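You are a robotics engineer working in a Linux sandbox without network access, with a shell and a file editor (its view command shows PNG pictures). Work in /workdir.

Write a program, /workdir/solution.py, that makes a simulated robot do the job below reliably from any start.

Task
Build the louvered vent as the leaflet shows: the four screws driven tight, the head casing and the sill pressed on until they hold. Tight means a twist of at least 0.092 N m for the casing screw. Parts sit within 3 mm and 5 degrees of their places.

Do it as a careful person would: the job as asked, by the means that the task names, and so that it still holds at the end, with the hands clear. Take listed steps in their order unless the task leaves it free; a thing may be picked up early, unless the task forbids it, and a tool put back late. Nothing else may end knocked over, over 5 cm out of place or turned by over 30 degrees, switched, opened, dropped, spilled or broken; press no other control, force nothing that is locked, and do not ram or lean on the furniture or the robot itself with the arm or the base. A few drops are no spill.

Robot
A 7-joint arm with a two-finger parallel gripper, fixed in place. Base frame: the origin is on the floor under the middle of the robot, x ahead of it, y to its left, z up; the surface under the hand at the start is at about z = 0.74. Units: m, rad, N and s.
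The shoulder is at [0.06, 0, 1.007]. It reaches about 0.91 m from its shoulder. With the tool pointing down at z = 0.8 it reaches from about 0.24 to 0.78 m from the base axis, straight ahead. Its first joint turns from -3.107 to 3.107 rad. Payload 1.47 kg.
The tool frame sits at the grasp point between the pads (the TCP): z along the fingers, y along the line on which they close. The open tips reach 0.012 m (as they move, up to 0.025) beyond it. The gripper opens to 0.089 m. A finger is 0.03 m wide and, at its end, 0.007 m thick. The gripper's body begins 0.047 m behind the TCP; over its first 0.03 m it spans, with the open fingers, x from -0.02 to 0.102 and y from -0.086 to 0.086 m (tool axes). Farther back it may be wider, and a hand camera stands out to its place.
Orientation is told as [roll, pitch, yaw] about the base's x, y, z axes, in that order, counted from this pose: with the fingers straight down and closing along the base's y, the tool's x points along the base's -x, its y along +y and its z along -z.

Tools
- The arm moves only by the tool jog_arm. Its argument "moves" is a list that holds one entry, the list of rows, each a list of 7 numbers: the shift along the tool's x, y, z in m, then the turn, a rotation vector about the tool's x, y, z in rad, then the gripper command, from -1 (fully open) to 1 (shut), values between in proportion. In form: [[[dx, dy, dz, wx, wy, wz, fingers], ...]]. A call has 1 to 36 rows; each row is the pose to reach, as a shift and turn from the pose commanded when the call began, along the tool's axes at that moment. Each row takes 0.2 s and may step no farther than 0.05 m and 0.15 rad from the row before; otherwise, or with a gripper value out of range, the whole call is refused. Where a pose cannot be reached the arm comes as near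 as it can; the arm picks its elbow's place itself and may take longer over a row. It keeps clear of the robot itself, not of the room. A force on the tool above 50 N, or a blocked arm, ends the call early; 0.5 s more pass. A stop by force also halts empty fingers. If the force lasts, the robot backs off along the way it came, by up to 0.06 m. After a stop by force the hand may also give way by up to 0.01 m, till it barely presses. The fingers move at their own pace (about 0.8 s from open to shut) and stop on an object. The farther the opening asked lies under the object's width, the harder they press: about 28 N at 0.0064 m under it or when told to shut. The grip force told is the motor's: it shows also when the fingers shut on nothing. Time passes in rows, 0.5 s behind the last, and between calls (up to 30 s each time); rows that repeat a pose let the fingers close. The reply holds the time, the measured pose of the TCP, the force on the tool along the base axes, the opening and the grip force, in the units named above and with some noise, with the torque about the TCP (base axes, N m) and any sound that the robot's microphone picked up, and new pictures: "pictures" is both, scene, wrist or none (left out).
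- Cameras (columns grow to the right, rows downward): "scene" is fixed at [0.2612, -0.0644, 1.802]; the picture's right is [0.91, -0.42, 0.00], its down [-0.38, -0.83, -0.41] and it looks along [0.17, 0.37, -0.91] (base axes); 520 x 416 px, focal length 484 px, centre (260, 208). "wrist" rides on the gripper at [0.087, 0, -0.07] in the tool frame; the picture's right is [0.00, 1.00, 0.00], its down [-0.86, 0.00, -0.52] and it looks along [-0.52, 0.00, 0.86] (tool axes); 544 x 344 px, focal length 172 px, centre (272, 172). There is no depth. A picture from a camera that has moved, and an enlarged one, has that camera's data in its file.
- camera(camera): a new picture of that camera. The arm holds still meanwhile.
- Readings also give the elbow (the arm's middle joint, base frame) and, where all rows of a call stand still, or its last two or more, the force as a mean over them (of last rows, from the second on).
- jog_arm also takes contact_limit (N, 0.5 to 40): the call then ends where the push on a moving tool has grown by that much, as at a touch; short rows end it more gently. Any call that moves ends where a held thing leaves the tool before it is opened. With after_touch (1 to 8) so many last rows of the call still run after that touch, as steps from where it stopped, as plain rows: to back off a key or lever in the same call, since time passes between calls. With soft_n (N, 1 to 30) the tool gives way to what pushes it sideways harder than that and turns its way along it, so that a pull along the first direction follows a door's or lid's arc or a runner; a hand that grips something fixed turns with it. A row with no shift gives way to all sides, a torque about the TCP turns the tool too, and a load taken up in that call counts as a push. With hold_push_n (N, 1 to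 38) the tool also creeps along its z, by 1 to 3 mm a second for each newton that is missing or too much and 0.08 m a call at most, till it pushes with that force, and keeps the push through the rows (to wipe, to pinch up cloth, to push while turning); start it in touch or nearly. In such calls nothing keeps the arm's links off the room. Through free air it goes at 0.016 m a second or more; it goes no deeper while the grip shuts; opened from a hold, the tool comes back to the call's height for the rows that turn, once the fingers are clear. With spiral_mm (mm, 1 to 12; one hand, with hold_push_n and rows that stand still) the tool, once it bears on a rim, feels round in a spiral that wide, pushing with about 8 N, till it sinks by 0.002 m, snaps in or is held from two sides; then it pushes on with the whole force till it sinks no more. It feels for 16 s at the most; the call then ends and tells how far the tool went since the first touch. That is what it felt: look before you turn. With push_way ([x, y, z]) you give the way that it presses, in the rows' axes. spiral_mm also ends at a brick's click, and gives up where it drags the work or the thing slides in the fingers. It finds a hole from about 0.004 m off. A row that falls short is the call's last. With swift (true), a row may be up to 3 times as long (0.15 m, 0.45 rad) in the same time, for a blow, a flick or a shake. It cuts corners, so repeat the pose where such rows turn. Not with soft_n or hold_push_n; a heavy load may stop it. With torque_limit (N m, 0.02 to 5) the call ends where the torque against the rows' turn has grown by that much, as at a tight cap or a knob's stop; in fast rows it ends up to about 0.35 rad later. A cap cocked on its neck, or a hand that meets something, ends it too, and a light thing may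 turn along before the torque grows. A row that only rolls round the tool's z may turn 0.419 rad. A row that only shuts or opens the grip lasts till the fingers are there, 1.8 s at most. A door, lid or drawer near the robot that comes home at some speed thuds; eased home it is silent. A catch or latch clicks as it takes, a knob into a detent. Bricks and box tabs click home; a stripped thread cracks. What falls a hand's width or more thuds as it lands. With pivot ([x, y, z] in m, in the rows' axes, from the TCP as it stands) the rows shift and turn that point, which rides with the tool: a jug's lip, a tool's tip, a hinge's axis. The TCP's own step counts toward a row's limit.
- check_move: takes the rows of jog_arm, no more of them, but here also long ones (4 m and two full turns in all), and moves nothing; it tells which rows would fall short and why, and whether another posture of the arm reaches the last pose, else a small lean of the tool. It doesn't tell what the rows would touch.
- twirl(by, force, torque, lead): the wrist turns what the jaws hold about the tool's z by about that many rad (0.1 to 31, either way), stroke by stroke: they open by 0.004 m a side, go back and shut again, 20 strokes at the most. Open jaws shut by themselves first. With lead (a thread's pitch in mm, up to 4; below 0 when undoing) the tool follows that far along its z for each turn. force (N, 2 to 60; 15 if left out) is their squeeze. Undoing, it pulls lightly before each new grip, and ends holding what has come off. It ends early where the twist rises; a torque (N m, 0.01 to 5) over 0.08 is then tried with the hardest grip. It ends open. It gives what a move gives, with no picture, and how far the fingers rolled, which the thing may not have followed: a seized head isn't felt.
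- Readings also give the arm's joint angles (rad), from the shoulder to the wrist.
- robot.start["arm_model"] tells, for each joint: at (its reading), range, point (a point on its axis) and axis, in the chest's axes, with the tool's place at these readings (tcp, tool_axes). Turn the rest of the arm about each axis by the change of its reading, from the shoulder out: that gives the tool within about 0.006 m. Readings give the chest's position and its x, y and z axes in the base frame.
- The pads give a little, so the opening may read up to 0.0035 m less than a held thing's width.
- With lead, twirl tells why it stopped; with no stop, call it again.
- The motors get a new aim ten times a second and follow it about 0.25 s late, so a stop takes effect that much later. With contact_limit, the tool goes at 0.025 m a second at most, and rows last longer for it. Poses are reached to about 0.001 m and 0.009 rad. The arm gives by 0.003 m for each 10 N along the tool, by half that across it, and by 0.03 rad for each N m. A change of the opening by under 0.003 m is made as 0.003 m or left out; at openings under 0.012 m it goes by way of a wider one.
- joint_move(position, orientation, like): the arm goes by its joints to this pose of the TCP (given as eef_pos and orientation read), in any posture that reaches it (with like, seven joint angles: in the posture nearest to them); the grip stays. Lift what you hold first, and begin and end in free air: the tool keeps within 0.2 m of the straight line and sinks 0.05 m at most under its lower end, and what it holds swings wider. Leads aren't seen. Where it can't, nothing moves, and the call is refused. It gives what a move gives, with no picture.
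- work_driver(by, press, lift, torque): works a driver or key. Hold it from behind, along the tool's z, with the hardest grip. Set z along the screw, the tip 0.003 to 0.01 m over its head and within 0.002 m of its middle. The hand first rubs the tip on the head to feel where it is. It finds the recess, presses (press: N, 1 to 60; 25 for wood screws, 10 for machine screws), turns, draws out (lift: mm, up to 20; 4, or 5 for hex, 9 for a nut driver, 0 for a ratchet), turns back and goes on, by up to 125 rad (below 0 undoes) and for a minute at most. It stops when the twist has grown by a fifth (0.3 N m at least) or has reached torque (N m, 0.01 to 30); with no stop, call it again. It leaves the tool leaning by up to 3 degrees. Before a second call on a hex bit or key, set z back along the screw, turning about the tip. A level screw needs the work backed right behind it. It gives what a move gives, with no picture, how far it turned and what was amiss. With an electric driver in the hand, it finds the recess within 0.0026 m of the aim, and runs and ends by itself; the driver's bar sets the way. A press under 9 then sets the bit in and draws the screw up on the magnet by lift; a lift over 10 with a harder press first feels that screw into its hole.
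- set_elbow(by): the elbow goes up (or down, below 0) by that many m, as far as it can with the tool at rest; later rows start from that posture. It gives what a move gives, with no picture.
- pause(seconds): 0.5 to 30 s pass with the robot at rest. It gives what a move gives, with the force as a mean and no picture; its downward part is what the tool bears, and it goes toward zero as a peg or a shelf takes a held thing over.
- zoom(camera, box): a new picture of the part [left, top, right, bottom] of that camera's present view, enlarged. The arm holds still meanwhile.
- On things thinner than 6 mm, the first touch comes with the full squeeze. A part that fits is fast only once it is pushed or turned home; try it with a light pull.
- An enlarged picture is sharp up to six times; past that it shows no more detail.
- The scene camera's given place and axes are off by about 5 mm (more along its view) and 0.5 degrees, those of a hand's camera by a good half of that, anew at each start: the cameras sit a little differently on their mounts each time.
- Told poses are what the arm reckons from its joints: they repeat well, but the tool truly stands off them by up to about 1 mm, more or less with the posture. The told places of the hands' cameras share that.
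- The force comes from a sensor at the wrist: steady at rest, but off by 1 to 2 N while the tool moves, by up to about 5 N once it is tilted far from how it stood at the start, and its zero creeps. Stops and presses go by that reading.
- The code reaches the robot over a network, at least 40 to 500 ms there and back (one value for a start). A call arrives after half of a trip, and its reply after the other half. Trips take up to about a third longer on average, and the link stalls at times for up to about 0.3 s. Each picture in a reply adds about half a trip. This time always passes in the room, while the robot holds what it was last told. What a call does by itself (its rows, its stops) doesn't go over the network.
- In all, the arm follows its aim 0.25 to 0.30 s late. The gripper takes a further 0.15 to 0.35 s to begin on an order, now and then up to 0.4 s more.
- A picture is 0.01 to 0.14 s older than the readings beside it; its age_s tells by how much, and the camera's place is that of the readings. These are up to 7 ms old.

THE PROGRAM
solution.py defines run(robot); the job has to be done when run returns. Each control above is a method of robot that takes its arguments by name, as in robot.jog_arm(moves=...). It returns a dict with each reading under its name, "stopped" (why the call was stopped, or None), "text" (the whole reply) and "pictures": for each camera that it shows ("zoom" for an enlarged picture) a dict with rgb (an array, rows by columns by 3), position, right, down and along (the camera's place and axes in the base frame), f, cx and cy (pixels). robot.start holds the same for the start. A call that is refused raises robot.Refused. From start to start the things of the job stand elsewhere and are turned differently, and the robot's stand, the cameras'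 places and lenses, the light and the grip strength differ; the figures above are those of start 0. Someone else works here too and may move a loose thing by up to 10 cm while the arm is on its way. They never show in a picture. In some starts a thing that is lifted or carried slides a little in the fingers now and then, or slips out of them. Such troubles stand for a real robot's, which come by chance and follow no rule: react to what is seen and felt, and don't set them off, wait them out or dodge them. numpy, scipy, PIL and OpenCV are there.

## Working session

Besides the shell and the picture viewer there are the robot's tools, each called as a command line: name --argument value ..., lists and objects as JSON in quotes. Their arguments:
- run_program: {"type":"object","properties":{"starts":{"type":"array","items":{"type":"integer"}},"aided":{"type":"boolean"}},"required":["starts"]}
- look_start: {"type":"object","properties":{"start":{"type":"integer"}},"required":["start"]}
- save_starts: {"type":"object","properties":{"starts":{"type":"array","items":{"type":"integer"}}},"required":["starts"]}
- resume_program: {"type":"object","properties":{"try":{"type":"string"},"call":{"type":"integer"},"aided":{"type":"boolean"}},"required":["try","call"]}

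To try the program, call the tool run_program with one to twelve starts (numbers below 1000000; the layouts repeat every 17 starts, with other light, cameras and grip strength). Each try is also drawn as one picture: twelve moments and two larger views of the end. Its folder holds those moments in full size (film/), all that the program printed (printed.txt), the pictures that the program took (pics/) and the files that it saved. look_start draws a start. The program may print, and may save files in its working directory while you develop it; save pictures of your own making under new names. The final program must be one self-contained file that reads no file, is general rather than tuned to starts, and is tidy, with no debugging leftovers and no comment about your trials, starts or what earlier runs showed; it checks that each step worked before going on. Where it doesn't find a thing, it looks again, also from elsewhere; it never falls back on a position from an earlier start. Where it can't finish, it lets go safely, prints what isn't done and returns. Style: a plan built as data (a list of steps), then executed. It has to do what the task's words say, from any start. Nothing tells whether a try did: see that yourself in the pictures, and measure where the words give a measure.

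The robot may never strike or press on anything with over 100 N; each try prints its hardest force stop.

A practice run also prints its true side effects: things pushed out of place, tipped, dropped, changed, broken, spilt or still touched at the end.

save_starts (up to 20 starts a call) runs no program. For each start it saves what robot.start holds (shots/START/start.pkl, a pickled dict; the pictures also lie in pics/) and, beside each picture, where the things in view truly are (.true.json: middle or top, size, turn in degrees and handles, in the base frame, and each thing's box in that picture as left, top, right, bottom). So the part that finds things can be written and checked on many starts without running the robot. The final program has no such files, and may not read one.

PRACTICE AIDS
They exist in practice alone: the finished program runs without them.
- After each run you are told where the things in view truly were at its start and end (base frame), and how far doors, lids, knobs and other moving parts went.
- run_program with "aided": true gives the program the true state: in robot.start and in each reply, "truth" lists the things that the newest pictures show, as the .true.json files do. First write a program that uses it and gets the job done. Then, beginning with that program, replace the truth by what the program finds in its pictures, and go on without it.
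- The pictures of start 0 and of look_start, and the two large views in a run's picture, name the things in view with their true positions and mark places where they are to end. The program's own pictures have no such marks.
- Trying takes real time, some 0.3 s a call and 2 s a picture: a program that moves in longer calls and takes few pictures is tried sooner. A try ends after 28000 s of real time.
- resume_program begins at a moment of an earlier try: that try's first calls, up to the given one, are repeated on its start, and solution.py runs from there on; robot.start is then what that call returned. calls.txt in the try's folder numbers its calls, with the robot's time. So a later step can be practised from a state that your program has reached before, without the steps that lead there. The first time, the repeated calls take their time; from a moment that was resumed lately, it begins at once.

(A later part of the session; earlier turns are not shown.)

```bash
cd /workdir/dev; wc -l p*.py; cat p5_job.py | sed -n 1,420p
```

```text
   337 p1_core.py
   143 p2_parts.py
   409 p3_vision.py
   441 p4_room.py
  1026 p5_job.py
  2356 total


# ---------------------------------------------------------------- the job

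# Where to look for loose parts, in the frame's axes; the nearest to a part's usual side comes first.
STATIONS = np.array([(0, -190, 0), (300, -150, 0), (380, 30, 0), (-330, -100, 0)]) * MM
# The views that measure the frame: a place on it (mm), the camera's swing and slant (degrees), its distance (mm).
MEASURING_VIEWS = ((0, 0, 80, -10, 250), (-150, -40, 0, 0, 180), (-100, 0, 20, 30, 250), (0, 0, 0, 0, 170),
                   (100, 0, -20, 30, 250), (150, -40, 0, 0, 180), (0, 0, -80, -10, 250))
# For each loose part: the search's step and least score, and the picture's half width.
SEARCH = {CASING: (3 * MM, 0.35, 0.27), SILL: (3 * MM, 0.35, 0.22), HEAD: (3 * MM, 0.35, 0.22),
          SCREW: (MM, 0.24, 0.125)}
# For each bar: how high above its foot the fingertips stay, how high it may ride on its pegs before it is pressed,
# the places along it (mm) to take it, the best first, and the known things of its colour.
Bar = namedtuple("Bar", "depth rides offsets alike")
BARS = {CASING: Bar(MM, 2.5 * MM, (15, 25, 5, 40, 60), ("frame's casing",)),
        SILL: Bar(10 * MM, 4 * MM, (10, 20, 0, 35, -15, 50, -35, 65, -50, -65), ("frame's louver",)),
        HEAD: Bar(3 * MM, 4 * MM, (8, 0, 20, 35, -15, 50, -35), ("frame's casing",))}
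# Grips on the driver that keep its bit in the camera's view: the lean (degrees), the height and the set-back (mm).
DRIVER_GRIPS = ((-30, 195, 0), (-40, 195, 0), (-20, 195, 0), (-50, 168, 8), (-60, 138, 5))
DOWN_GROOVE = unit((-1, 0, -1))
SCREW_LEAN = 55 * DEG
TIPPING = 55 * DEG
CORNER = 13 * MM
SWEEP_TILTS = ((0, 0), (15, 0), (30, 0), (40, 0), (0, 15), (0, -15), (20, 15), (20, -15))
SLAT_LYING = Pose((0, SLAT.height / 2, SLAT.width / 2), turn(X * np.pi / 2))
# A way to take a slat: the tool's pose in the slat's axes, and the opening, before and after the jaws shut.
Grip = namedtuple("Grip", "cost hand held gap width")


def usual_grips():
    """The ways to take a slat from the rack."""
    for (rank, lean), offset, level in product(enumerate((-20, 20, -10, 10, -30, 30, 40, 50)), (0, 25), (32, 38, 45)):
        hand = grasp((-offset * MM, 0, level * MM), (lean < 0) * np.pi, lean * DEG, SLAT.width)
        yield Grip(0.03 * rank + offset / 100 + (level - 32) / 25, hand, hand, SLAT.width + 9 * MM, SLAT.width)


def odd_grips():
    """The ways to take a slat that lies anyhow: by its edges, or by its faces, which the jaws may have to turn."""
    for offset, yaw, lean in product((0, 20, -20, 38, -38, 54, -54), (0, np.pi), (0, 20, -20, 40, -40, 60, -60)):
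        cost, edge = abs(offset) / 200 + abs(lean) / 200, -CORNER * np.sign(lean)
        for level, roll in product((34, 44), (0, 20, -20, 40, -40)):
            point = np.array([offset, 0, level - abs(lean) / 6]) * MM
            held, pinch = grasp(point, yaw, lean * DEG, SLAT.width, edge), Pose((0, 0, (level + 58) / 2 * MM))
            hand = pinch @ Pose(R=turn(X * roll * DEG)) @ pinch.inv() @ held
            yield Grip(cost + (level - 34) / 50 + abs(roll) / 80, hand, held, (16 + abs(roll) / 2) * MM, SLAT.width)
        for depth, roll in product((-4, 1), (0, 15, -15)):
            width, point = SLAT.height * np.cos(roll * DEG), np.array([offset, 0, depth - abs(roll) / 2]) * MM
            hand = SLAT_LYING.inv() @ grasp(point, yaw, lean * DEG, width, edge, roll * DEG)
            yield Grip(0.3 + cost + depth / 40 + abs(lean) / 200 + abs(roll) / 50, hand, hand, width + 9 * MM, width)


class Job(Worker):
    def __init__(self, robot):
        super().__init__(robot)
        self.tries = 0
        self.frame = self.rack = self.driver = self.driver_yaw = None
        self.sightings = []
        self.slots, self.grooves = list(range(9)), [*range(1, 9), 0]
        self.target = self.unpushed = None
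        self.holes, self.heads = {}, {}
        self.groove_offsets = round_about((0, 0.4), product((0, 2.5, -2.5, 5, -5), (0.4, 1.9, -1.1, 3.4)))

    # ---- getting to know the place

    def find_frame(self):
        scene = camera_of(self.arm.robot.start["pictures"]["scene"])
        model = self.arm.model
        yaw = model.outward(scene.p + scene.z * (TABLE - scene.p[2]) / scene.z[2])
        yaw += (0, 0.35, -0.35, 0.8, -0.8)[self.tries % 5]
        spot = self.on_table(model.shoulder) + 0.48 * heading(yaw)
        self.look_down(spot, 0.455, yaw, 8 * DEG)
        score, frame = self.eye.whole().search(FRAME.faces, spot, 0.5, 4 * MM)[0]
        if score < 0.3:
            raise Trouble("the frame is not in view")
        if frame.y @ (frame.p - model.shoulder) < 0:
            frame = frame @ Pose(R=turn(Z * np.pi))
        self.frame, self.sightings = frame, []
        self.look_down(frame @ (FRAME_HEIGHT * Z), 0.38)
        if self.sight_holes(14 * MM) < 3:
            raise Trouble("what looked like the frame has no screw holes")
        self.settle_frame()

    def sight_holes(self, reach):
        """Note where the frame's screw holes show from here. Tells how many did."""
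        count = len(self.sightings)
        for hole in SCREW_HOLES - HOLE_SHADE * Z:
            view = self.eye.look(self.frame @ hole)
            pixel = view.hole(self.frame @ hole, 4.2 * MM, reach) if view.shows(self.frame @ hole) else None
            if pixel is not None:
                self.sightings.append((view, hole, pixel))
        return len(self.sightings) - count

    def settle_frame(self):
        self.frame, miss = self.eye.calibrate(self.sightings, self.frame)
        self.table = self.frame.p[2]
        self.room.put("table", self.frame, (-2000, 2000, -2000, 2000, -500, 0))
        self.room.put("frame", self.frame, *FRAME_BOXES)
        self.room.put("leaflet", self.frame @ Pose((0, 98 * MM, 0), turn(-26.8 * DEG * X)), (-400, 190, 0, 60, 0, 300))
        self.room.put("leaflet's foot", self.frame, (-400, 190, 98, 500, 0, 10))
        return miss

    def find_driver(self):
        """Find the electric driver by the cross on its top, and the stand by the hand driver beside it."""
        spots = [self.frame @ (u * MM, v * MM, 0) for u, v in ((280, 100), (300, -50), (430, 100), (150, 150))]
        for spot in ([self.on_table(self.driver.p)] if self.driver else []) + spots:
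            for _ in range(2):
                self.look_down(spot + 0.227 * Z, 0.26, slant=20 * DEG)
                view = self.eye.look(spot + 0.227 * Z, 0.14)
                score, pose = view.search(DRIVER.faces, spot, 0.14, MM)[0]
                if score < 0.26:
                    break
                pose += DRIVER_FOOT * Z
                pose, share = self.eye.look(pose @ DRIVER.corners).fit(DRIVER, pose, STANDING, 4 * MM)
                if share > 0.6:
                    self.driver = pose
                    return self.place_stand(view)
                spot = self.on_table(pose.p)
        raise Trouble("the electric driver was not found")

    def place_stand(self, view):
        foot = self.on_table(self.driver.p)
        score, other = view.search(HAND_DRIVER_FACES, foot, 0.1, MM)[0]
        beside = other.p - foot
        if score > 0.3 and 0.06 < np.linalg.norm(beside) < 0.11:
            stand = Pose(foot, axes_from(Z, beside))
            self.room.put("stand", stand, (-55, 139, -35, 35, 0, 70))
            self.room.put("hand driver", other, (-18, 18, -18, 18, 0, 198))
        else:
            self.room.put("stand", Pose(foot, self.frame.R), (-55, 139, -90, 90, 0, 70))
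            self.room.put("hand driver", Pose(foot, self.frame.R), (45, 100, -70, 70, 0, 198))
        self.room.put("driver", self.driver, DRIVER_BOX)
        self.room.drop("unseen")

    def calibrate(self):
        """Learn how the camera truly sits from the frame's screw holes, seen from several sides."""
        yaw = self.arm.model.outward(self.frame.p)
        for u, v, swing, slant, distance in MEASURING_VIEWS:
            target = self.frame @ (u * MM, v * MM, FRAME_HEIGHT)
            self.look_down(target, distance * MM, yaw + swing * DEG, slant * DEG)
            self.sight_holes(10 * MM)
            miss = self.settle_frame()
        if len(self.sightings) < 16 or miss > 0.5 * MM:
            raise Trouble("the frame's holes could not be measured")

    def relocate_frame(self):
        """Measure the frame anew: it has some play in its fence."""
        self.sightings = []
        self.look_down(self.frame @ (FRAME_HEIGHT * Z), 0.24 + 0.04 * self.tries)
        if self.sight_holes(5 * MM) < 3:
            raise Trouble("the frame's holes are not in view")
        frame, miss = self.eye.locate(self.sightings, self.frame)
        note('   LOCATE',self.frame.local(frame.p)*1000,(frame.yaw-self.frame.yaw)/DEG,miss*1000)
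        if miss > MM:
            raise Trouble("the frame's holes could not be measured")
        self.frame = frame

    def find_rack(self):
        for station in np.roll(STATIONS, 1 - self.tries, 0)[:2]:
            spot = self.frame @ station
            self.look_down(spot, 0.42)
            score, pose = self.eye.look(spot, 0.26).search(RACK.faces, spot, 0.2, 3 * MM)[0]
            if score < 0.25:
                continue
            self.look_down(pose.p + 0.06 * Z, 0.3)
            view = self.eye.look(pose @ RACK.corners, 0.03)
            pose = view.search(RACK.faces, pose.p, 0.16, 2 * MM)[0][1]
            pose, share = view.fit(RACK, pose, FLAT, 6 * MM)
            if share > 0.3:
                self.rack = pose
                self.room.put("rack", pose, *RACK_BOXES)
                for slot in self.slots:
                    self.room.put(f"slat {slot}", self.slot_pose(slot), SLAT.box)
                return
        raise Trouble("the rack of slats was not found")

    # ---- loose parts

    def sight(self, part, spot, count):
        """Likely poses of a part on the free table round a spot, from where the camera is."""
        step, least, span = SEARCH[part]
        found = self.eye.look(spot, span).search(part.faces, spot, span, step, count, max(part.width, 0.03))
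        return [pose for score, pose in found
                if score > least and self.room.clearance(pose.p + 3 * MM * Z, skip=["table", "litter"]) > 0]

    def spots_for(self, part):
        """Places where a part was seen: earlier, and then in a survey of the table."""
        leads = self.leads[part]
        while leads:
            yield leads.pop(0)
        for station in STATIONS if part is CASING else np.roll(STATIONS, -1, 0):
            spot = self.frame @ station
            self.look_down(spot, 0.45)
            tiles = [(u, v, 0) for u in (-0.11, 0.11) for v in (-0.06, 0.1)] if part is SCREW else [(0, 0, 0)]
            for tile in tiles:
                for pose in self.sight(part, spot + self.frame.R @ tile, 4 if part is SCREW else 2):
                    if all(np.linalg.norm(pose.p - lead) > 0.02 for lead in leads):
                        leads.append(pose.p)
            while leads:
                yield leads.pop(0)

    def find_at(self, part, spot):
        """The pose of a part on the table round a spot, or None. What lies round it is noted in self.ground."""
        self.look_down(spot, 0.33)
        for pose in sorted(self.sight(part, spot, 3), key=lambda pose: np.linalg.norm(pose.p - spot) > 0.03):
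            view = self.eye.look(pose @ part.corners, 0.01 + part.length / 40)
            fits = [view.fit(part, pose @ flip, FLAT, 4 * MM + part.length / 40) for flip in part.flips[:2]]
            pose, share = max(fits, key=lambda fit: fit[1])
            if share > (0.5 if self.tries < 2 else 0.3):
                self.note_ground(self.eye.look(pose.p, Ground.SPAN), pose.p, part, pose)
                return pose
        return None

    def find(self, part):
        self.ground = None
        for spot in self.spots_for(part):
            pose = self.find_at(part, spot)
            if pose:
                return pose
        raise Trouble(f"no {part.name} was found")

    def approach(self, part, pose, grip, gap):
        """Hover over a grip and look once more. Gives the part's pose and the grip as they are now."""
        self.leads[part].insert(0, self.on_table(pose.p))
        self.arm.set_gap(gap)
        self.travel(grip + 0.045 * Z)
        view = self.eye.look(pose @ part.corners)
        view.depth = self.room.depths(view, ("frame", "rack", "stand"))
        now, share = view.fit(part, pose, FLAT, 3 * MM)
        if share < 0.3:
            self.tried.append(grip)
            raise Trouble(f"the {part.name} is no longer seen where it was")
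        return now, now @ pose.inv() @ grip

    def best_seat(self, part, hold, places):
        """The best of some poses for a held part, which may be rolled a little for the arm's sake; or None."""
        options = [(abs(roll) * 4, place @ Pose(R=turn(X * roll)))
                   for place in places for roll in np.array([0, 3, -3, 5, -5, 8, -8]) * DEG]
        return best_of(options, lambda pose: self.merit(pose @ hold.inv(), part.width + 0.012, ["frame"]))

    def bar_grip(self, part, pose, places):
        """The best grip and opening for taking a casing or the sill across its width, or None."""
        def merit(option):
            worth = self.untried(option[0]) and self.merit(*option, ["table"])
            seat = worth > 0 and self.best_seat(part, option[0].inv() @ pose, places)
            return worth * (0.5 + 0.5 * self.merit(seat @ pose.inv() @ option[0], option[1], ["frame"])) if seat else 0

        bar, options = BARS[part], []
        for (rank, offset), side, (lean, high), slack in product(
                enumerate(bar.offsets), (1, -1), ((0, 0), (0, 4 * MM), (0.3, 0.3 * CORNER)), (0.016, 0.008)):
            grip = pose @ grasp((side * offset * MM, 0, bar.depth + high), (side < 0) * np.pi, lean, part.width)
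            options.append((0.1 * rank + 70 * high + 20 * (0.016 - slack), (grip, part.width + slack)))
        return best_of(options, merit)

    def find_bar(self, part, places):
        """The pose of a bar on the table. One that was lost may first have to be fetched and set on its foot."""
        spot = self.astray.pop(part, None)
        if spot is None:
            return self.find(part)
        pose = self.tries < 2 and self.find_at(part, spot)
        if pose and np.linalg.norm(pose.p - spot) < 0.08:
            self.astray[part] = spot
            return pose
        for _ in range(5):
            pose = self.find_astray(part, spot, BARS[part].alike, [place + PEG_HEIGHT * Z for place in places])
            if pose.p[2] < self.table + 4 * MM and abs(pose.x[2]) < 0.03 and pose.z[2] > 0.98:
                return Pose.flat(*self.on_table(pose.p), pose.yaw)
            self.fetch_bar(part, pose)
            spot = self.astray[part]
        raise Trouble(f"the {part.name} does not come to lie on its foot")

    def ground_in_front(self, part, pose, u=0):
        """Look at the table in front of the frame, as it will be once a part has been taken up."""
        front = self.frame @ (STATIONS[0] + u * X)
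        self.look_down(front, 0.33)
        self.note_ground(self.eye.look(front, Ground.SPAN), front, part, pose)
        return self.ground

    def fetch_bar(self, part, pose):
        """Take a bar however it lies and lay it in front of the frame. A toppled one is tipped toward its foot."""
        level = Pose(pose @ part.middle, axes_from(Z - pose.x * pose.x[2], pose.x))
        quarters = round(np.arctan2(-pose.z @ level.y, pose.z @ level.z) / (np.pi / 2))
        squared = Pose(R=turn(X * quarters * np.pi / 2)) @ Pose(-part.middle)
        tipped = Pose(R=turn(X * -np.sign(quarters) * TIPPING)) @ squared
        tipped -= (tipped @ part.corners)[:, 2].min() * Z
        held, top = level @ squared, part.half[2 - quarters % 2]
        gap, here, front = np.hypot(part.width, part.height) + 0.012, self.ground, self.ground_in_front(part, pose)
        beds = [(abs(u) + abs(v + 0.19) + abs(np.sin(yaw)) / 5, self.frame @ Pose.flat(u, v, 0, yaw) @ tipped)
                for u in (0, 0.04, -0.04) for v in np.linspace(-0.25, -0.13, 5) for yaw in np.arange(12) * np.pi / 6]
        beds = [(cost, bed) for cost, bed in beds
                if front.bears(bed @ part.bulk) and min(self.room_for(bed @ part.bulk, 0.02, ["table"])) > 0]

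        def bed_for(grip):
            return best_of(beds, lambda bed: self.merit(bed @ held.inv() @ grip, 2 * top + 0.01, ["table"]))

        def merit(grip):
            self.ground = here
            worth = self.untried(grip) and self.room_to_take(grip, gap)
            self.ground = front
            return worth if worth > 0 and bed_for(grip) else -1.0

        options = [(abs(x) + 20 * abs(depth - (6 * MM if quarters else top)),
                    level @ grasp((x, 0, top - depth), side, 0, part.width))
                   for x in (0, 0.035, -0.035, 0.06, -0.06) for side in (0, np.pi) for depth in (6 * MM, top)]
        grip = self.choose(options, f"fetch the {part.name}", merit)
        bed, self.ground = bed_for(grip), here
        self.tried.append(grip)
        self.arm.set_gap(gap)
        with self.room.having("stray", pose, part.box):
            self.travel(grip - 0.04 * grip.z)
        self.feel(grip, 3)
        unloaded = self.arm.force
        if not self.shut_on(part, self.arm.tool.inv() @ held, gap / 2, gap / 2 - 0.01):
            self.rise(0.04)
            raise Trouble(f"the fingers missed the {part.name}")
        self.draw_out(unloaded)
        self.source = bed, front
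        self.put_back()
        self.tried.clear()

    def take_bar(self, part, places):
        """Take a casing or the sill; one that leaves the fingers no room is first slid aside."""
        for _ in range(3):
            pose = self.find_bar(part, places)
            choice = self.bar_grip(part, pose, places)
            if choice:
                self.pinch_bar(part, pose, *choice)
                return self.rise(0.06)
            self.slide_bar(part, pose, places)
        raise Trouble(f"the {part.name} does not come to lie where it can be taken")

    def slide_bar(self, part, pose, places):
        """Pinch a bar wherever the fingers have room, and slide it over the table to where it can be taken."""
        gap, body = part.width + 7 * MM, pose @ part.grid(6 * MM)
        options = [(abs(share) + 60 * high, pose @ grasp((share * part.length, 0, high), side, 0, part.width))
                   for share in np.linspace(-0.45, 0.45, 11) for side in (0, np.pi)
                   for high in np.linspace(BARS[part].depth, part.height - 2.5 * MM, 5)]
        grip = self.choose(options, f"take or shift the {part.name}",
                           lambda grip: self.untried(grip) and self.merit(grip, gap, ["table"], 2 * MM))
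        least = np.minimum(self.room_for(body, 0), 0) - 2 * MM

        def merit(shift):
            for share in np.linspace(0.2, 1, 5):
                if (np.any(self.room_for(body + share * shift, 0) < least)
                        or self.merit(grip + share * shift, gap, ["table"]) <= 0):
                    return -1.0
            return 1.0 if self.bar_grip(part, pose + shift, places) else 0.1

        options = [(far + abs(np.cos(swing)) / 50, far * heading(pose.yaw + swing))
                   for swing in np.arange(8) * np.pi / 4 for far in (0.015, 0.03, 0.06)]
        shift = self.choose(options, f"shift the {part.name}", merit)
        note("   SLIDE", self.frame.R.T @ shift * 1000, pose.local(grip.p) * 1000, merit(shift))
        self.pinch_bar(part, pose, grip, gap)
        self.feel(self.arm.aim + shift, 5)
        self.leads[part].insert(0, self.on_table(self.arm.tool @ self.hold.p))
        self.let_go(gap)
        self.rise(0.045)

    def pinch_bar(self, part, pose, grip, gap):
        pose, grip = self.approach(part, pose, grip, gap)
        self.glide(grip + 0.035 * Z)
        if self.feel(grip) > 3 * MM or not self.shut_on(part, self.arm.tool.inv() @ pose, part.width, 3 * MM):
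            self.tried.append(grip)
            self.rise(0.05)
            raise Trouble(f"the fingers missed the {part.name}")
        self.hold.p[1] = 0
        self.leads[part].pop(0)
        self.astray.pop(part, None)

    def onto_pegs(self, goal):
        """Lower the held part toward a pose of the tool, feeling round for its pegs. Tells whether it is on them."""
        unloaded = self.arm.force[2]
        short = self.feel(goal - 2 * MM * Z, step=2.5 * MM) - 2 * MM
        while short > 2.5 * MM and self.arm.force[2] < unloaded + 7:
            self.arm.move(self.arm.aim - 1.5 * MM * Z)
            self.check_hold()
            short = self.arm.tool.p[2] - goal.p[2]
        if 2.5 * MM < short < PEG_HEIGHT + 2.5 * MM:
            self.arm.bear_down(10, 3, spiral_mm=4)
            self.check_hold()
            short = self.arm.tool.p[2] - goal.p[2]
            note("   SPIRAL", short * 1000, self.frame.R.T @ (self.arm.tool.p - goal.p) * 1000)
        return short <= BARS[self.part].rides or self.arm.heard("snap")

    def seat(self, places):
        """Set the held part onto its pegs, in one of the poses that are right for it, and let go."""
        part = self.part
        place = self.best_seat(part, self.hold, places)
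        if place is None:
            raise Trouble(f"no way to set down the {part.name}")
        self.travel(place @ self.hold.inv() + 0.04 * Z)
        self.arm.sounds.clear()
        for attempt, along in enumerate((0, 0, 4, -4)):
            if attempt == 1:
                outward = unit((place.p - self.frame.p) * (1, 1, 0))
                self.gauge(place + PEG_HEIGHT * Z + 7 * MM * place.x + 3 * MM * outward)
            goal = place @ self.hold.inv() + along * MM * place.x
            self.glide(goal + (15 * MM if attempt else PEG_HEIGHT + SLIDE) * Z)
            if self.onto_pegs(goal):
                self.let_go(part.width + 0.012)
                return self.arm.ease_off(0.045)
            self.arm.ease_off(0.02)
        self.rise(0.03)
        raise Trouble(f"the {part.name} does not go onto its pegs")

    # ---- slats

    def slot_pose(self, slot):
        return self.rack @ Pose((0, RACK_SLOTS[slot], SLAT_FOOT))

    def slat_pose(self, groove, depth):
        """The pose of a slat whose lower edge is a depth into a groove."""
        mouth = Pose((GROOVE_MOUTHS[groove], 0, FRAME_HEIGHT), axes_from(-DOWN_GROOVE, Y))
        return self.frame @ (mouth + depth * DOWN_GROOVE)

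    def room_to_insert(self, grip, groove, depth):
        worth = 1.0
        for way in (depth, -0.045):
            if worth > 0:
                goal = self.slat_pose(groove, way) @ grip.held
```

```bash
cd /workdir/dev; cat p4_room.py
```

```text
# ---------------------------------------------------------------- the hand in the room

TABLE = 0.74
LITTER = 31
SLIDE = 22 * MM
RISES = (0, 0.075, 0.1, 0.125, 0.15, 0.18, 0.21, 0.25, 0.3, 0.36, 0.44)
FLAT = (20 * MM, 20 * MM, 0, 0, 0, 0.3)
ANYHOW = (3 * MM, 3 * MM, 3 * MM, 0.1, 0.1, 0.1)
STANDING = (5 * MM, 5 * MM, MM, 0.02, 0.02, 0.2)


class Ground:
    """What lies on the table round a point, from a picture taken above it.

    known: the corners of convex things that are left out of it.
    """

    SPAN = 0.16

    def __init__(self, view, middle, known=()):
        self.middle, self.eye = middle + 3 * MM * Z, view.camera.p
        table = view.flatten(view.likeness("table"), self.middle, self.SPAN, MM)[0]
        free = np.uint8(cv2.medianBlur(table, 3) > 0.2)
        self.table = cv2.morphologyEx(free, cv2.MORPH_OPEN, np.ones((5, 5), np.uint8))
        for corners in known:
            hull = cv2.convexHull(np.int32(self._cells(self._shadows(corners)[0]) + 0.5))
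            cv2.fillConvexPoly(free, hull, 1)
            cv2.polylines(free, [hull], True, 1, thickness=4)
        self.open = cv2.distanceTransform(cv2.medianBlur(free, 9), cv2.DIST_L2, 5) * MM
        if self.table.any():
            cv2.fillConvexPoly(self.table, cv2.convexHull(cv2.findNonZero(self.table)), 1)
            free |= 1 - cv2.erode(self.table, np.ones((5, 5), np.uint8))
        self.distance = cv2.distanceTransform(free, cv2.DIST_L2, 5) * MM

    def _shadows(self, points):
        """Where on the table some points show in the picture, and how much enlarged."""
        scale = (self.eye[2] - self.middle[2]) / np.maximum(self.eye[2] - points[:, 2], MM)
        return self.eye + (points - self.eye) * scale[:, None], scale

    def _cells(self, points):
        return (points - self.middle)[:, :2] / MM + int(self.SPAN / MM)

    def bears(self, points):
        return View.sample(self.table, self._cells(points)[None]).all()

    def shows_empty(self, points, radii):
        """Which spheres the camera has seen through, down to the table or to a known thing."""
        shadows, scale = self._shadows(points)
        return View.sample(self.open, self._cells(shadows)[None])[0] > (radii + 3 * MM) * scale

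    def clearance(self, points, radii):
        beside = View.sample(self.distance, self._cells(points)[None])[0]
        above = np.maximum(0, points[:, 2] - self.middle[2] + (3 - LITTER) * MM)
        return (np.hypot(beside, above) - radii).min()


class Room:
    """The table and the things on it, as boxes: x, y and z limits (mm) in the axes of a pose."""

    def __init__(self):
        self.things = {}
        self.put("robot", Pose(), (-100, 110, -100, 100, 0, 1080))
        for name, top in (("table", 0), ("litter", LITTER), ("unseen", 270)):
            self.put(name, Pose(TABLE * Z), (-2000, 2000, -2000, 2000, -500, top))

    def put(self, name, pose, *boxes):
        low, high = np.reshape(boxes, (-1, 1, 3, 2)).transpose(3, 0, 1, 2) * MM
        self.things[name] = (pose, (low + high) / 2, (high - low) / 2)

    def drop(self, name):
        self.things.pop(name, None)

    @contextmanager
    def having(self, name, pose, *boxes):
        """Count a thing in for a while."""
        self.put(name, pose, *boxes)
        try:
            yield
        finally:
            self.drop(name)

    def low_boxes(self):
        """The corners of each box that stands less than a hand high on the table."""
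        signs = np.array([(x, y, z) for x in (-1, 1) for y in (-1, 1) for z in (-1, 1)])
        boxes = [pose @ (middle + signs * half) for pose, middles, halves in self.things.values()
                 for middle, half in zip(middles, halves)]
        return [corners for corners in boxes if np.abs(corners[:, 2] - TABLE).max() < 0.1]

    def depths(self, view, names):
        """For each pixel of a view, the depth of the nearest of the things whose names begin in some ways."""
        depth = np.full(view.depth.shape, 9.0, np.float32)
        rays = view.ray(np.dstack(np.indices(depth.shape)[::-1]))
        for name, (pose, middles, halves) in self.things.items():
            if name.startswith(names) and not name.startswith(("litter", "robot", "leaflet")):
                slopes = np.float32(1 / (rays @ pose.R + 1e-9)).transpose(2, 0, 1).copy()
                for middle, half in zip(np.float32(middles - pose.local(view.camera.p)), np.float32(halves)):
                    reach, spread = middle[0, :, None, None] * slopes, half[0, :, None, None] * np.abs(slopes)
                    near, far = (reach - spread).max(0), (reach + spread).min(0)
                    depth = np.where((0 < near) & (near < far), np.minimum(depth, near), depth)
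        return depth

    def distances(self, points, skip=(), only=""):
        """How far some points are from the things. skip and only hold beginnings of their names."""
        least = np.full(len(points), np.inf)
        for name, (pose, middles, halves) in self.things.items():
            if name.startswith(only) and not name.startswith(tuple(skip)):
                out = np.abs(pose.local(points) - middles) - halves
                apart = np.linalg.norm(np.maximum(out, 0), axis=-1) + np.minimum(out.max(-1), 0)
                least = np.minimum(least, apart.min(0))
        return least

    def clearance(self, points, radii=0, skip=(), only=""):
        return (self.distances(np.atleast_2d(points), skip, only) - radii).min()


def best_of(options, merit):
    """From (cost, option) pairs, the option with the most merit for its cost; None if none has any."""
    best, most = None, -np.inf
    for cost, option in sorted(options, key=lambda pair: pair[0]):
        if 1 - cost <= most:
            break
        worth = merit(option)
        if worth > 0 and worth - cost > most:
            best, most = option, worth - cost
    return best


def round_about(middle, offsets):
    """Offsets (mm) at which to try a fit, the nearest to a middle first."""
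    return sorted(offsets, key=lambda offset: np.linalg.norm(np.subtract(offset, middle)))


def ring(radius, count):
    """No offset, and then some level ones round it."""
    return [np.zeros(3), *(radius * heading(2 * np.pi * k / count) for k in range(count))]


def spiral(spacing, count):
    """Level offsets that cover a disc evenly, from its middle outward."""
    return [0.55 * spacing * np.sqrt(k) * heading(2.4 * k) for k in range(count)]


class Worker:
    """Moves, looks, takes and lets go.

    hold is the pose of the held part in the tool's axes; source is its pose and its ground when it was taken.
    leads are the places at which parts were seen, and astray the place at which each was last lost.
    """

    def __init__(self, robot):
        self.arm = Arm(robot)
        self.eye = Eye(self.arm)
        self.room = Room()
        self.table = TABLE
        self.leads = defaultdict(list)
        self.part = self.hold = self.source = self.grip_gap = self.ground = None
        self.astray, self.tried = {}, []
        self.faults = Trouble, robot.Refused, ValueError, cv2.error

    def on_table(self, point):
        return np.r_[point[:2], self.table]

    def _spheres(self, pose, q, gap):
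        """The hand, the held part, and the outer forearm wherever the arm may choose to put its elbow."""
        _, shoulder, _, elbow, _, wrist, _ = self.arm.model.forward(q)[1]
        elbows = [wrist + turn(unit(wrist - shoulder) * swing) @ (elbow - wrist) for swing in (-0.6, 0, 0.6)]
        hand, forearm = hand_spheres(gap), np.vstack([np.linspace(wrist, end, 7)[:5] for end in elbows])
        forearm = forearm[np.linalg.norm((forearm - shoulder)[:, :2], axis=1) > 0.2]
        load = self.hold @ self.part.bulk if self.part else np.empty((0, 3))
        return (np.r_[pose @ hand[:, :3], forearm, pose @ load],
                np.r_[hand[:, 3], np.full(len(forearm), 0.06), np.zeros(len(load))])

    def room_for(self, points, radii, skip=()):
        """The room that some spheres leave to the known things, and to the small ones on the table."""
        if self.ground is None or "litter" in skip:
            return self.room.clearance(points, radii, skip), np.inf
        unseen = ~self.ground.shows_empty(points, radii)
        things = min(self.room.clearance(points, radii, ["litter", "leaflet", *skip]),
                     self.room.clearance(points, np.where(unseen, radii, -1), only="leaflet"))
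        return things, self.ground.clearance(points, radii)

    def clearance(self, pose, q=None):
        q = self.arm.model.posture(pose) if q is None else q
        return -1.0 if q is None else min(self.room_for(*self._spheres(pose, q, self.arm.gap)))

    def merit(self, pose, gap=None, skip=(), margin=0.01):
        """1 for a pose that is easy to reach and well clear of things, 0 or less for one that won't do."""
        q = self.arm.model.posture(pose) if pose.z[2] < -0.3 else None
        ease = self.arm.model.ease(q)
        if ease <= 0:
            return -1.0
        things, litter = self.room_for(*self._spheres(pose, q, gap or self.arm.gap), skip)
        return min(1.0, ease / 0.35, things / margin, litter / (3 * MM))

    def nearness(self, goal, start=None):
        """1 if the joints need not turn on the way to a pose, and the less the more they do."""
        q = self.arm.q if start is None else self.arm.model.posture(start)
        return np.exp(-np.abs(self.arm.model.posture(goal) - q).sum() / 20)

    def choose(self, options, what, merit=None):
        choice = best_of(options, merit or self.merit)
        if choice is None:
            raise Trouble(f"no way to {what}")
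        return choice

    def untried(self, grip):
        """Whether a grip is unlike those that have failed in this step."""
        return not any(np.all(np.less(grip.gap_to(tried), (0.012, 0.3))) for tried in self.tried)

    def glide(self, *poses, **options):
        try:
            self.arm.glide(poses, **options)
        finally:
            self.check_hold()

    def travel(self, goal):
        """Go to a pose through free air. An empty hand stops on the way if the arm's posture has drifted."""
        way = self._way_to(goal)
        if self.part:
            return self.glide(*way, goal)
        self.glide(*way)
        for _ in range(5):
            postures = self.arm.unwinding()
            if not len(postures):
                break
            if min(self.clearance(self.arm.model.forward(q)[0], q) for q in postures) > 0.025:
                self.arm.unwind()
                break
            higher = self.arm.raised(self.arm.aim, self.arm.aim.p[2] + 0.06)
            if min(self.merit(higher), self.merit(higher.toward(self.arm.aim, 0.5))) <= 0:
                break
            self.glide(higher)
        if max(self.arm.aim.gap_to(goal)) > 2 * MM:
            self.glide(*self._way_to(goal), goal)

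    def _way_to(self, goal):
        """A safe way to a place above a pose: a direct one, else by way of a place high up before the robot."""
        start, model = self.arm.aim, self.arm.model
        if self.clearance(goal) < 0:
            raise Trouble("there is no room for the hand")
        for margin in (SLIDE if self.part else 15 * MM, 8 * MM):
            way = self._direct_way(start, goal, margin)
            if way:
                return way
            hub = self.on_table(model.shoulder) + 0.42 * heading(model.outward((start.p + goal.p) / 2)) + 0.36 * Z
            for stop in (Pose(hub, start.R), Pose(hub, goal.R), Pose(hub, start.toward(goal, 0.5).R)):
                if self.merit(stop) > 0.3:
                    legs = self._direct_way(start, stop, margin), self._direct_way(stop, goal, margin)
                    if all(legs):
                        return [*legs[0], stop, *legs[1]]
        raise Trouble("no free way for the arm")

    def _direct_way(self, start, goal, margin):
        """The lowest way from above one pose to above another that keeps a margin, or None."""
        ends = self.clearance(start), self.clearance(goal)
        need = np.clip(min(ends) - 2 * MM, 3 * MM, margin)
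        for level, rise in product((True, False) if self.part else (False,), RISES):
            for way in self.arm.routes(start, goal, self.table + rise, level):
                legs = (start.toward(way[0], 0.5), goal.toward(way[-1], 0.5))
                if (all(self.clearance(pose) >= need for pose in way)
                        and all(self.clearance(leg) > min(need, end - MM) for leg, end in zip(legs, ends))):
                    return way
        return None

    def look_down(self, target, distance, yaw=None, slant=0.0):
        """Bring the camera over a target, as near as can be to the way asked."""
        yaw = self.arm.model.outward(target) if yaw is None else yaw
        options = [(abs(swing) / 3 + abs(tip) + 2 * more,
                    self.eye.aimed(target, yaw + swing, slant + tip, distance + more))
                   for swing in (0, 0.4, -0.4, 0.8, -0.8, 1.4, -1.4) for tip in (0, 0.15, -0.15, 0.3, 0.5)
                   for more in (0, 0.06, 0.12)]
        self.travel(self.choose(options, "look there"))

    def feel(self, goal, limit=4, step=0.045):
        """Move till the hand meets something. Tells how far short of the goal it ended."""
        way = unit(goal.p - self.arm.aim.p)
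        self.arm.move(goal, step=step, contact_limit=limit)
        self.check_hold()
        return (goal.p - self.arm.tool.p) @ way

    def shut_on(self, part, hold, width, leeway):
        """Shut the fingers, and tell whether they hold something of about a width."""
        before = self.arm.gap
        if abs(self.arm.set_gap(0) - width) < leeway:
            self.part, self.hold, self.grip_gap = part, hold, self.arm.gap
            self.source = self.arm.tool @ hold, self.ground
            return True
        note("   closed to", self.arm.gap * 1000)
        self.arm.set_gap(before)
        return False

    def check_hold(self):
        """Tell from the opening whether the held part is still there."""
        if self.part and "left the tool" in (self.arm.reply["stopped"] or ""):
            self.arm.set_gap(0)
        if self.part and self.arm.gap < min(0.4 * self.grip_gap, self.grip_gap - 2 * MM):
            lost, self.part = self.part, None
            self.lose(lost, self.arm.tool @ self.hold @ lost.middle)
            raise Trouble(f"the {lost.name} slipped out of the fingers")

    def lose(self, part, point):
        self.astray[part] = self.on_table(point)
        self.leads[part].insert(0, self.astray[part])

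    def note_ground(self, view, spot, part, pose):
        """Note what lies on the table round a spot, beside a part and the known things."""
        self.ground = Ground(view, spot, self.room.low_boxes() + [pose @ corners for _, corners in part.pieces])

    def decoys(self, points, alike):
        """Which points lie in mid-air, in known things that look like a part, or where the leaflet may show it."""
        heights = points[:, 2] - self.table
        printed = (self.room.things["leaflet"][0].local(points)[:, 1] > 0) & (heights > 0.02)
        return printed | (heights > 0.1) | (self.room.distances(points, only=alike) < MM)

    def survey(self, part, spot, alike, guesses):
        """Look at a spot from four sides for a part that lies anyhow. Gives its pose, or None."""
        outward, views = self.arm.model.outward(spot), []
        self.ground = None
        self.arm.set_gap(0.085)
        for swing, slant in ((0, 35), (80, 35), (-80, 35), (0, 0)):
            self.look_down(spot + 0.03 * Z, 0.3, outward + swing * DEG, slant * DEG)
            views.append(self.eye.look(spot + 0.03 * Z, 0.085 + part.half[0]))
        ways = [flat for _, flat in views[-1].search(part.faces, spot, 0.2, 3 * MM)] if part.faces else []
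        ways = [flat for flat in ways if not self.decoys((flat @ part.middle)[None], "frame")]
        lookout = Lookout(views, part, self.room, alike)
        pose, score = lookout.find(spot, 0.15, lambda points: self.decoys(points, alike), guesses)
        if part.faces and (pose @ part.middle)[2] < self.table + 0.022:
            ways += part.restings(pose, self.table)
        fits = [fit_outline(views, part, way, ANYHOW, 4 * MM) for way in (pose, *ways)]
        pose, share = max(fits, key=lambda fit: fit[1] + 0.04 * fit[0].z[2])
        note("   FITS", [f"{fit[1]:.2f} {fit[0].z[2]:.1f}" for fit in fits])
        note("   SURVEY", part.name, score, share, self.frame.local(pose @ part.middle) * 1000, self.frame.R.T @ pose.R)
        LOG.append(dict(kind="fallen", n=Proxy.n, part=part.name, pose=PP(pose), spot=spot, state=flat_state(self)))
        if score < 0.25 or part.faces and share < 0.1:
            return None
        self.note_ground(views[-1], spot, part, pose)
        return pose

    def find_astray(self, part, where, alike, guesses):
        """The pose of a part that was dropped. If it is not where it fell, the places round about are searched."""
        for offset in ring(0.18, 6):
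            spot = where + offset
            for _ in range(3):
                pose = self.survey(part, spot, alike, guesses)
                if pose is None:
                    break
                spot, before = self.on_table(pose @ part.middle), spot
                if np.linalg.norm(spot - before) < 0.075:
                    self.astray[part] = spot
                    return pose
        raise Trouble(f"the {part.name} was not found again")

    def room_to_take(self, grip, gap):
        """The merit of a grip that the hand reaches along its fingers."""
        worth = 1.0
        for back in (0, 0.015, 0.04):
            if worth > 0:
                worth = min(worth, self.merit(grip - back * grip.z, gap, margin=1.5 * MM))
        return worth

    def draw_out(self, unloaded):
        """Lift the held part clear of what it lies among: first along its own plane, then up. A snag is not forced."""
        start, hand = self.arm.aim, hand_spheres(self.arm.gap)
        pose = start @ self.hold
        points = np.r_[pose @ self.part.grid(7 * MM), start @ hand[:, :3]]
        radii = np.r_[np.zeros(len(points) - len(hand)), hand[:, 3]]
        ways = [pose.R @ unit(way) for way in product((-1, 0, 1), [0], (-1, 0, 1)) if any(way)]

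        def rubbing(shift):
            steps = np.r_[np.linspace(0, shift, 2 + int(np.linalg.norm(shift) / 0.006)),
                          np.linspace(shift + 5 * MM * Z, shift + 0.06 * Z, 12)]
            apart = self.room.distances((points + steps[:, None]).reshape(-1, 3), ["litter", "leaflet"])
            return np.maximum(0, radii - apart.reshape(len(steps), -1)).sum() + np.linalg.norm(shift) / 2

        shifts = [3 * MM * Z] + [far * way for way in ways if way[2] > -0.2 for far in (0.02, 0.045, 0.075, 0.11)]
        for shift in sorted(shifts, key=rubbing)[:4]:
            note("   draw out", self.frame.R.T @ shift * 1000, rubbing(shift), self.arm.force - unloaded)
            for goal in (start + shift, start + shift + 0.075 * Z):
                strain = max(0, (self.arm.force - unloaded) @ unit(goal.p - self.arm.aim.p))
                if self.feel(goal, 3 + strain) > 3 * MM:
                    break
            else:
                return
            self.feel(start + 0.1 * MM * Z)
        self.let_go(self.grip_gap + 9 * MM)
        self.glide(start - 0.04 * start.z)
        raise Trouble("the part is caught where it lies")

    def gauge(self, place):
        """Touch the held part down at a pose where it will rest, to learn how far it has slid in the fingers."""
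        goal = place @ self.hold.inv()
        self.glide(goal + SLIDE * Z)
        slid = self.feel(goal - 4 * MM * Z, 3, 3 * MM) - 4 * MM
        self.hold = (goal + slid * Z).inv() @ place
        self.rise(4 * MM)

    def lay_down(self, pose, gap):
        """Lower the held part toward a pose till it touches, let go, and draw the fingers back."""
        goal = pose @ self.hold.inv()
        self.travel(goal + min(SLIDE, self.part.height) * Z)
        self.feel(goal - 3 * MM * Z, 2.5, 2 * MM)
        self.let_go(gap)
        self.glide(self.arm.aim + 0.01 * Z - 0.035 * self.arm.aim.z)

    def drag(self, part, pose, normal, shifts, freedom):
        """Slide a part with the fingertips on its upper face, to where it has more freedom.

        shifts: (cost, point of the touch, shift) to choose from.
        """
        body, down = pose @ part.grid(6 * MM), -unit(normal + Z)
        least = np.minimum(self.room_for(body, 0), 0) - 2 * MM

        def merit(option):
            touch, shift = option
            if any(np.any(self.room_for(body + share * shift, 0) < least) for share in np.linspace(0.2, 1, 5)):
                return -1.0
            worth = min(self.merit(touch + share * shift, MM, margin=2 * MM) for share in (0, 0.5, 1))
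            return worth > 0 and worth * freedom(shift)

        options = []
        for (cost, point, shift), turned in product(shifts, np.arange(4) * np.pi / 2):
            touch = Pose(point - (finger_reach(0) + 3 * MM) * down, axes_from(down, heading(pose.yaw + turned)))
            options.append((cost + np.linalg.norm(shift) + 0.05 * abs(np.sin(turned)), (touch, shift)))
        touch, shift = self.choose(options, f"take or shift the {part.name}", merit)
        note("   DRAG", self.frame.R.T @ shift * 1000, merit((touch, shift)))
        self.arm.set_gap(0)
        with self.room.having("stray", pose, part.box):
            self.travel(touch - 0.03 * touch.z)
        self.feel(touch + 8 * MM * touch.z, 2, 3 * MM)
        self.arm.move(self.arm.aim + shift, step=4 * MM, hold_push_n=4, push_way=(touch.R.T @ -normal).tolist())
        self.arm.ease_off(0.04)
        self.astray[part] = self.on_table(pose @ part.middle + shift)

    def let_go(self, gap):
        self.part = None
        self.arm.set_gap(gap)

    def rise(self, height):
        self.glide(self.arm.aim + height * Z)
```

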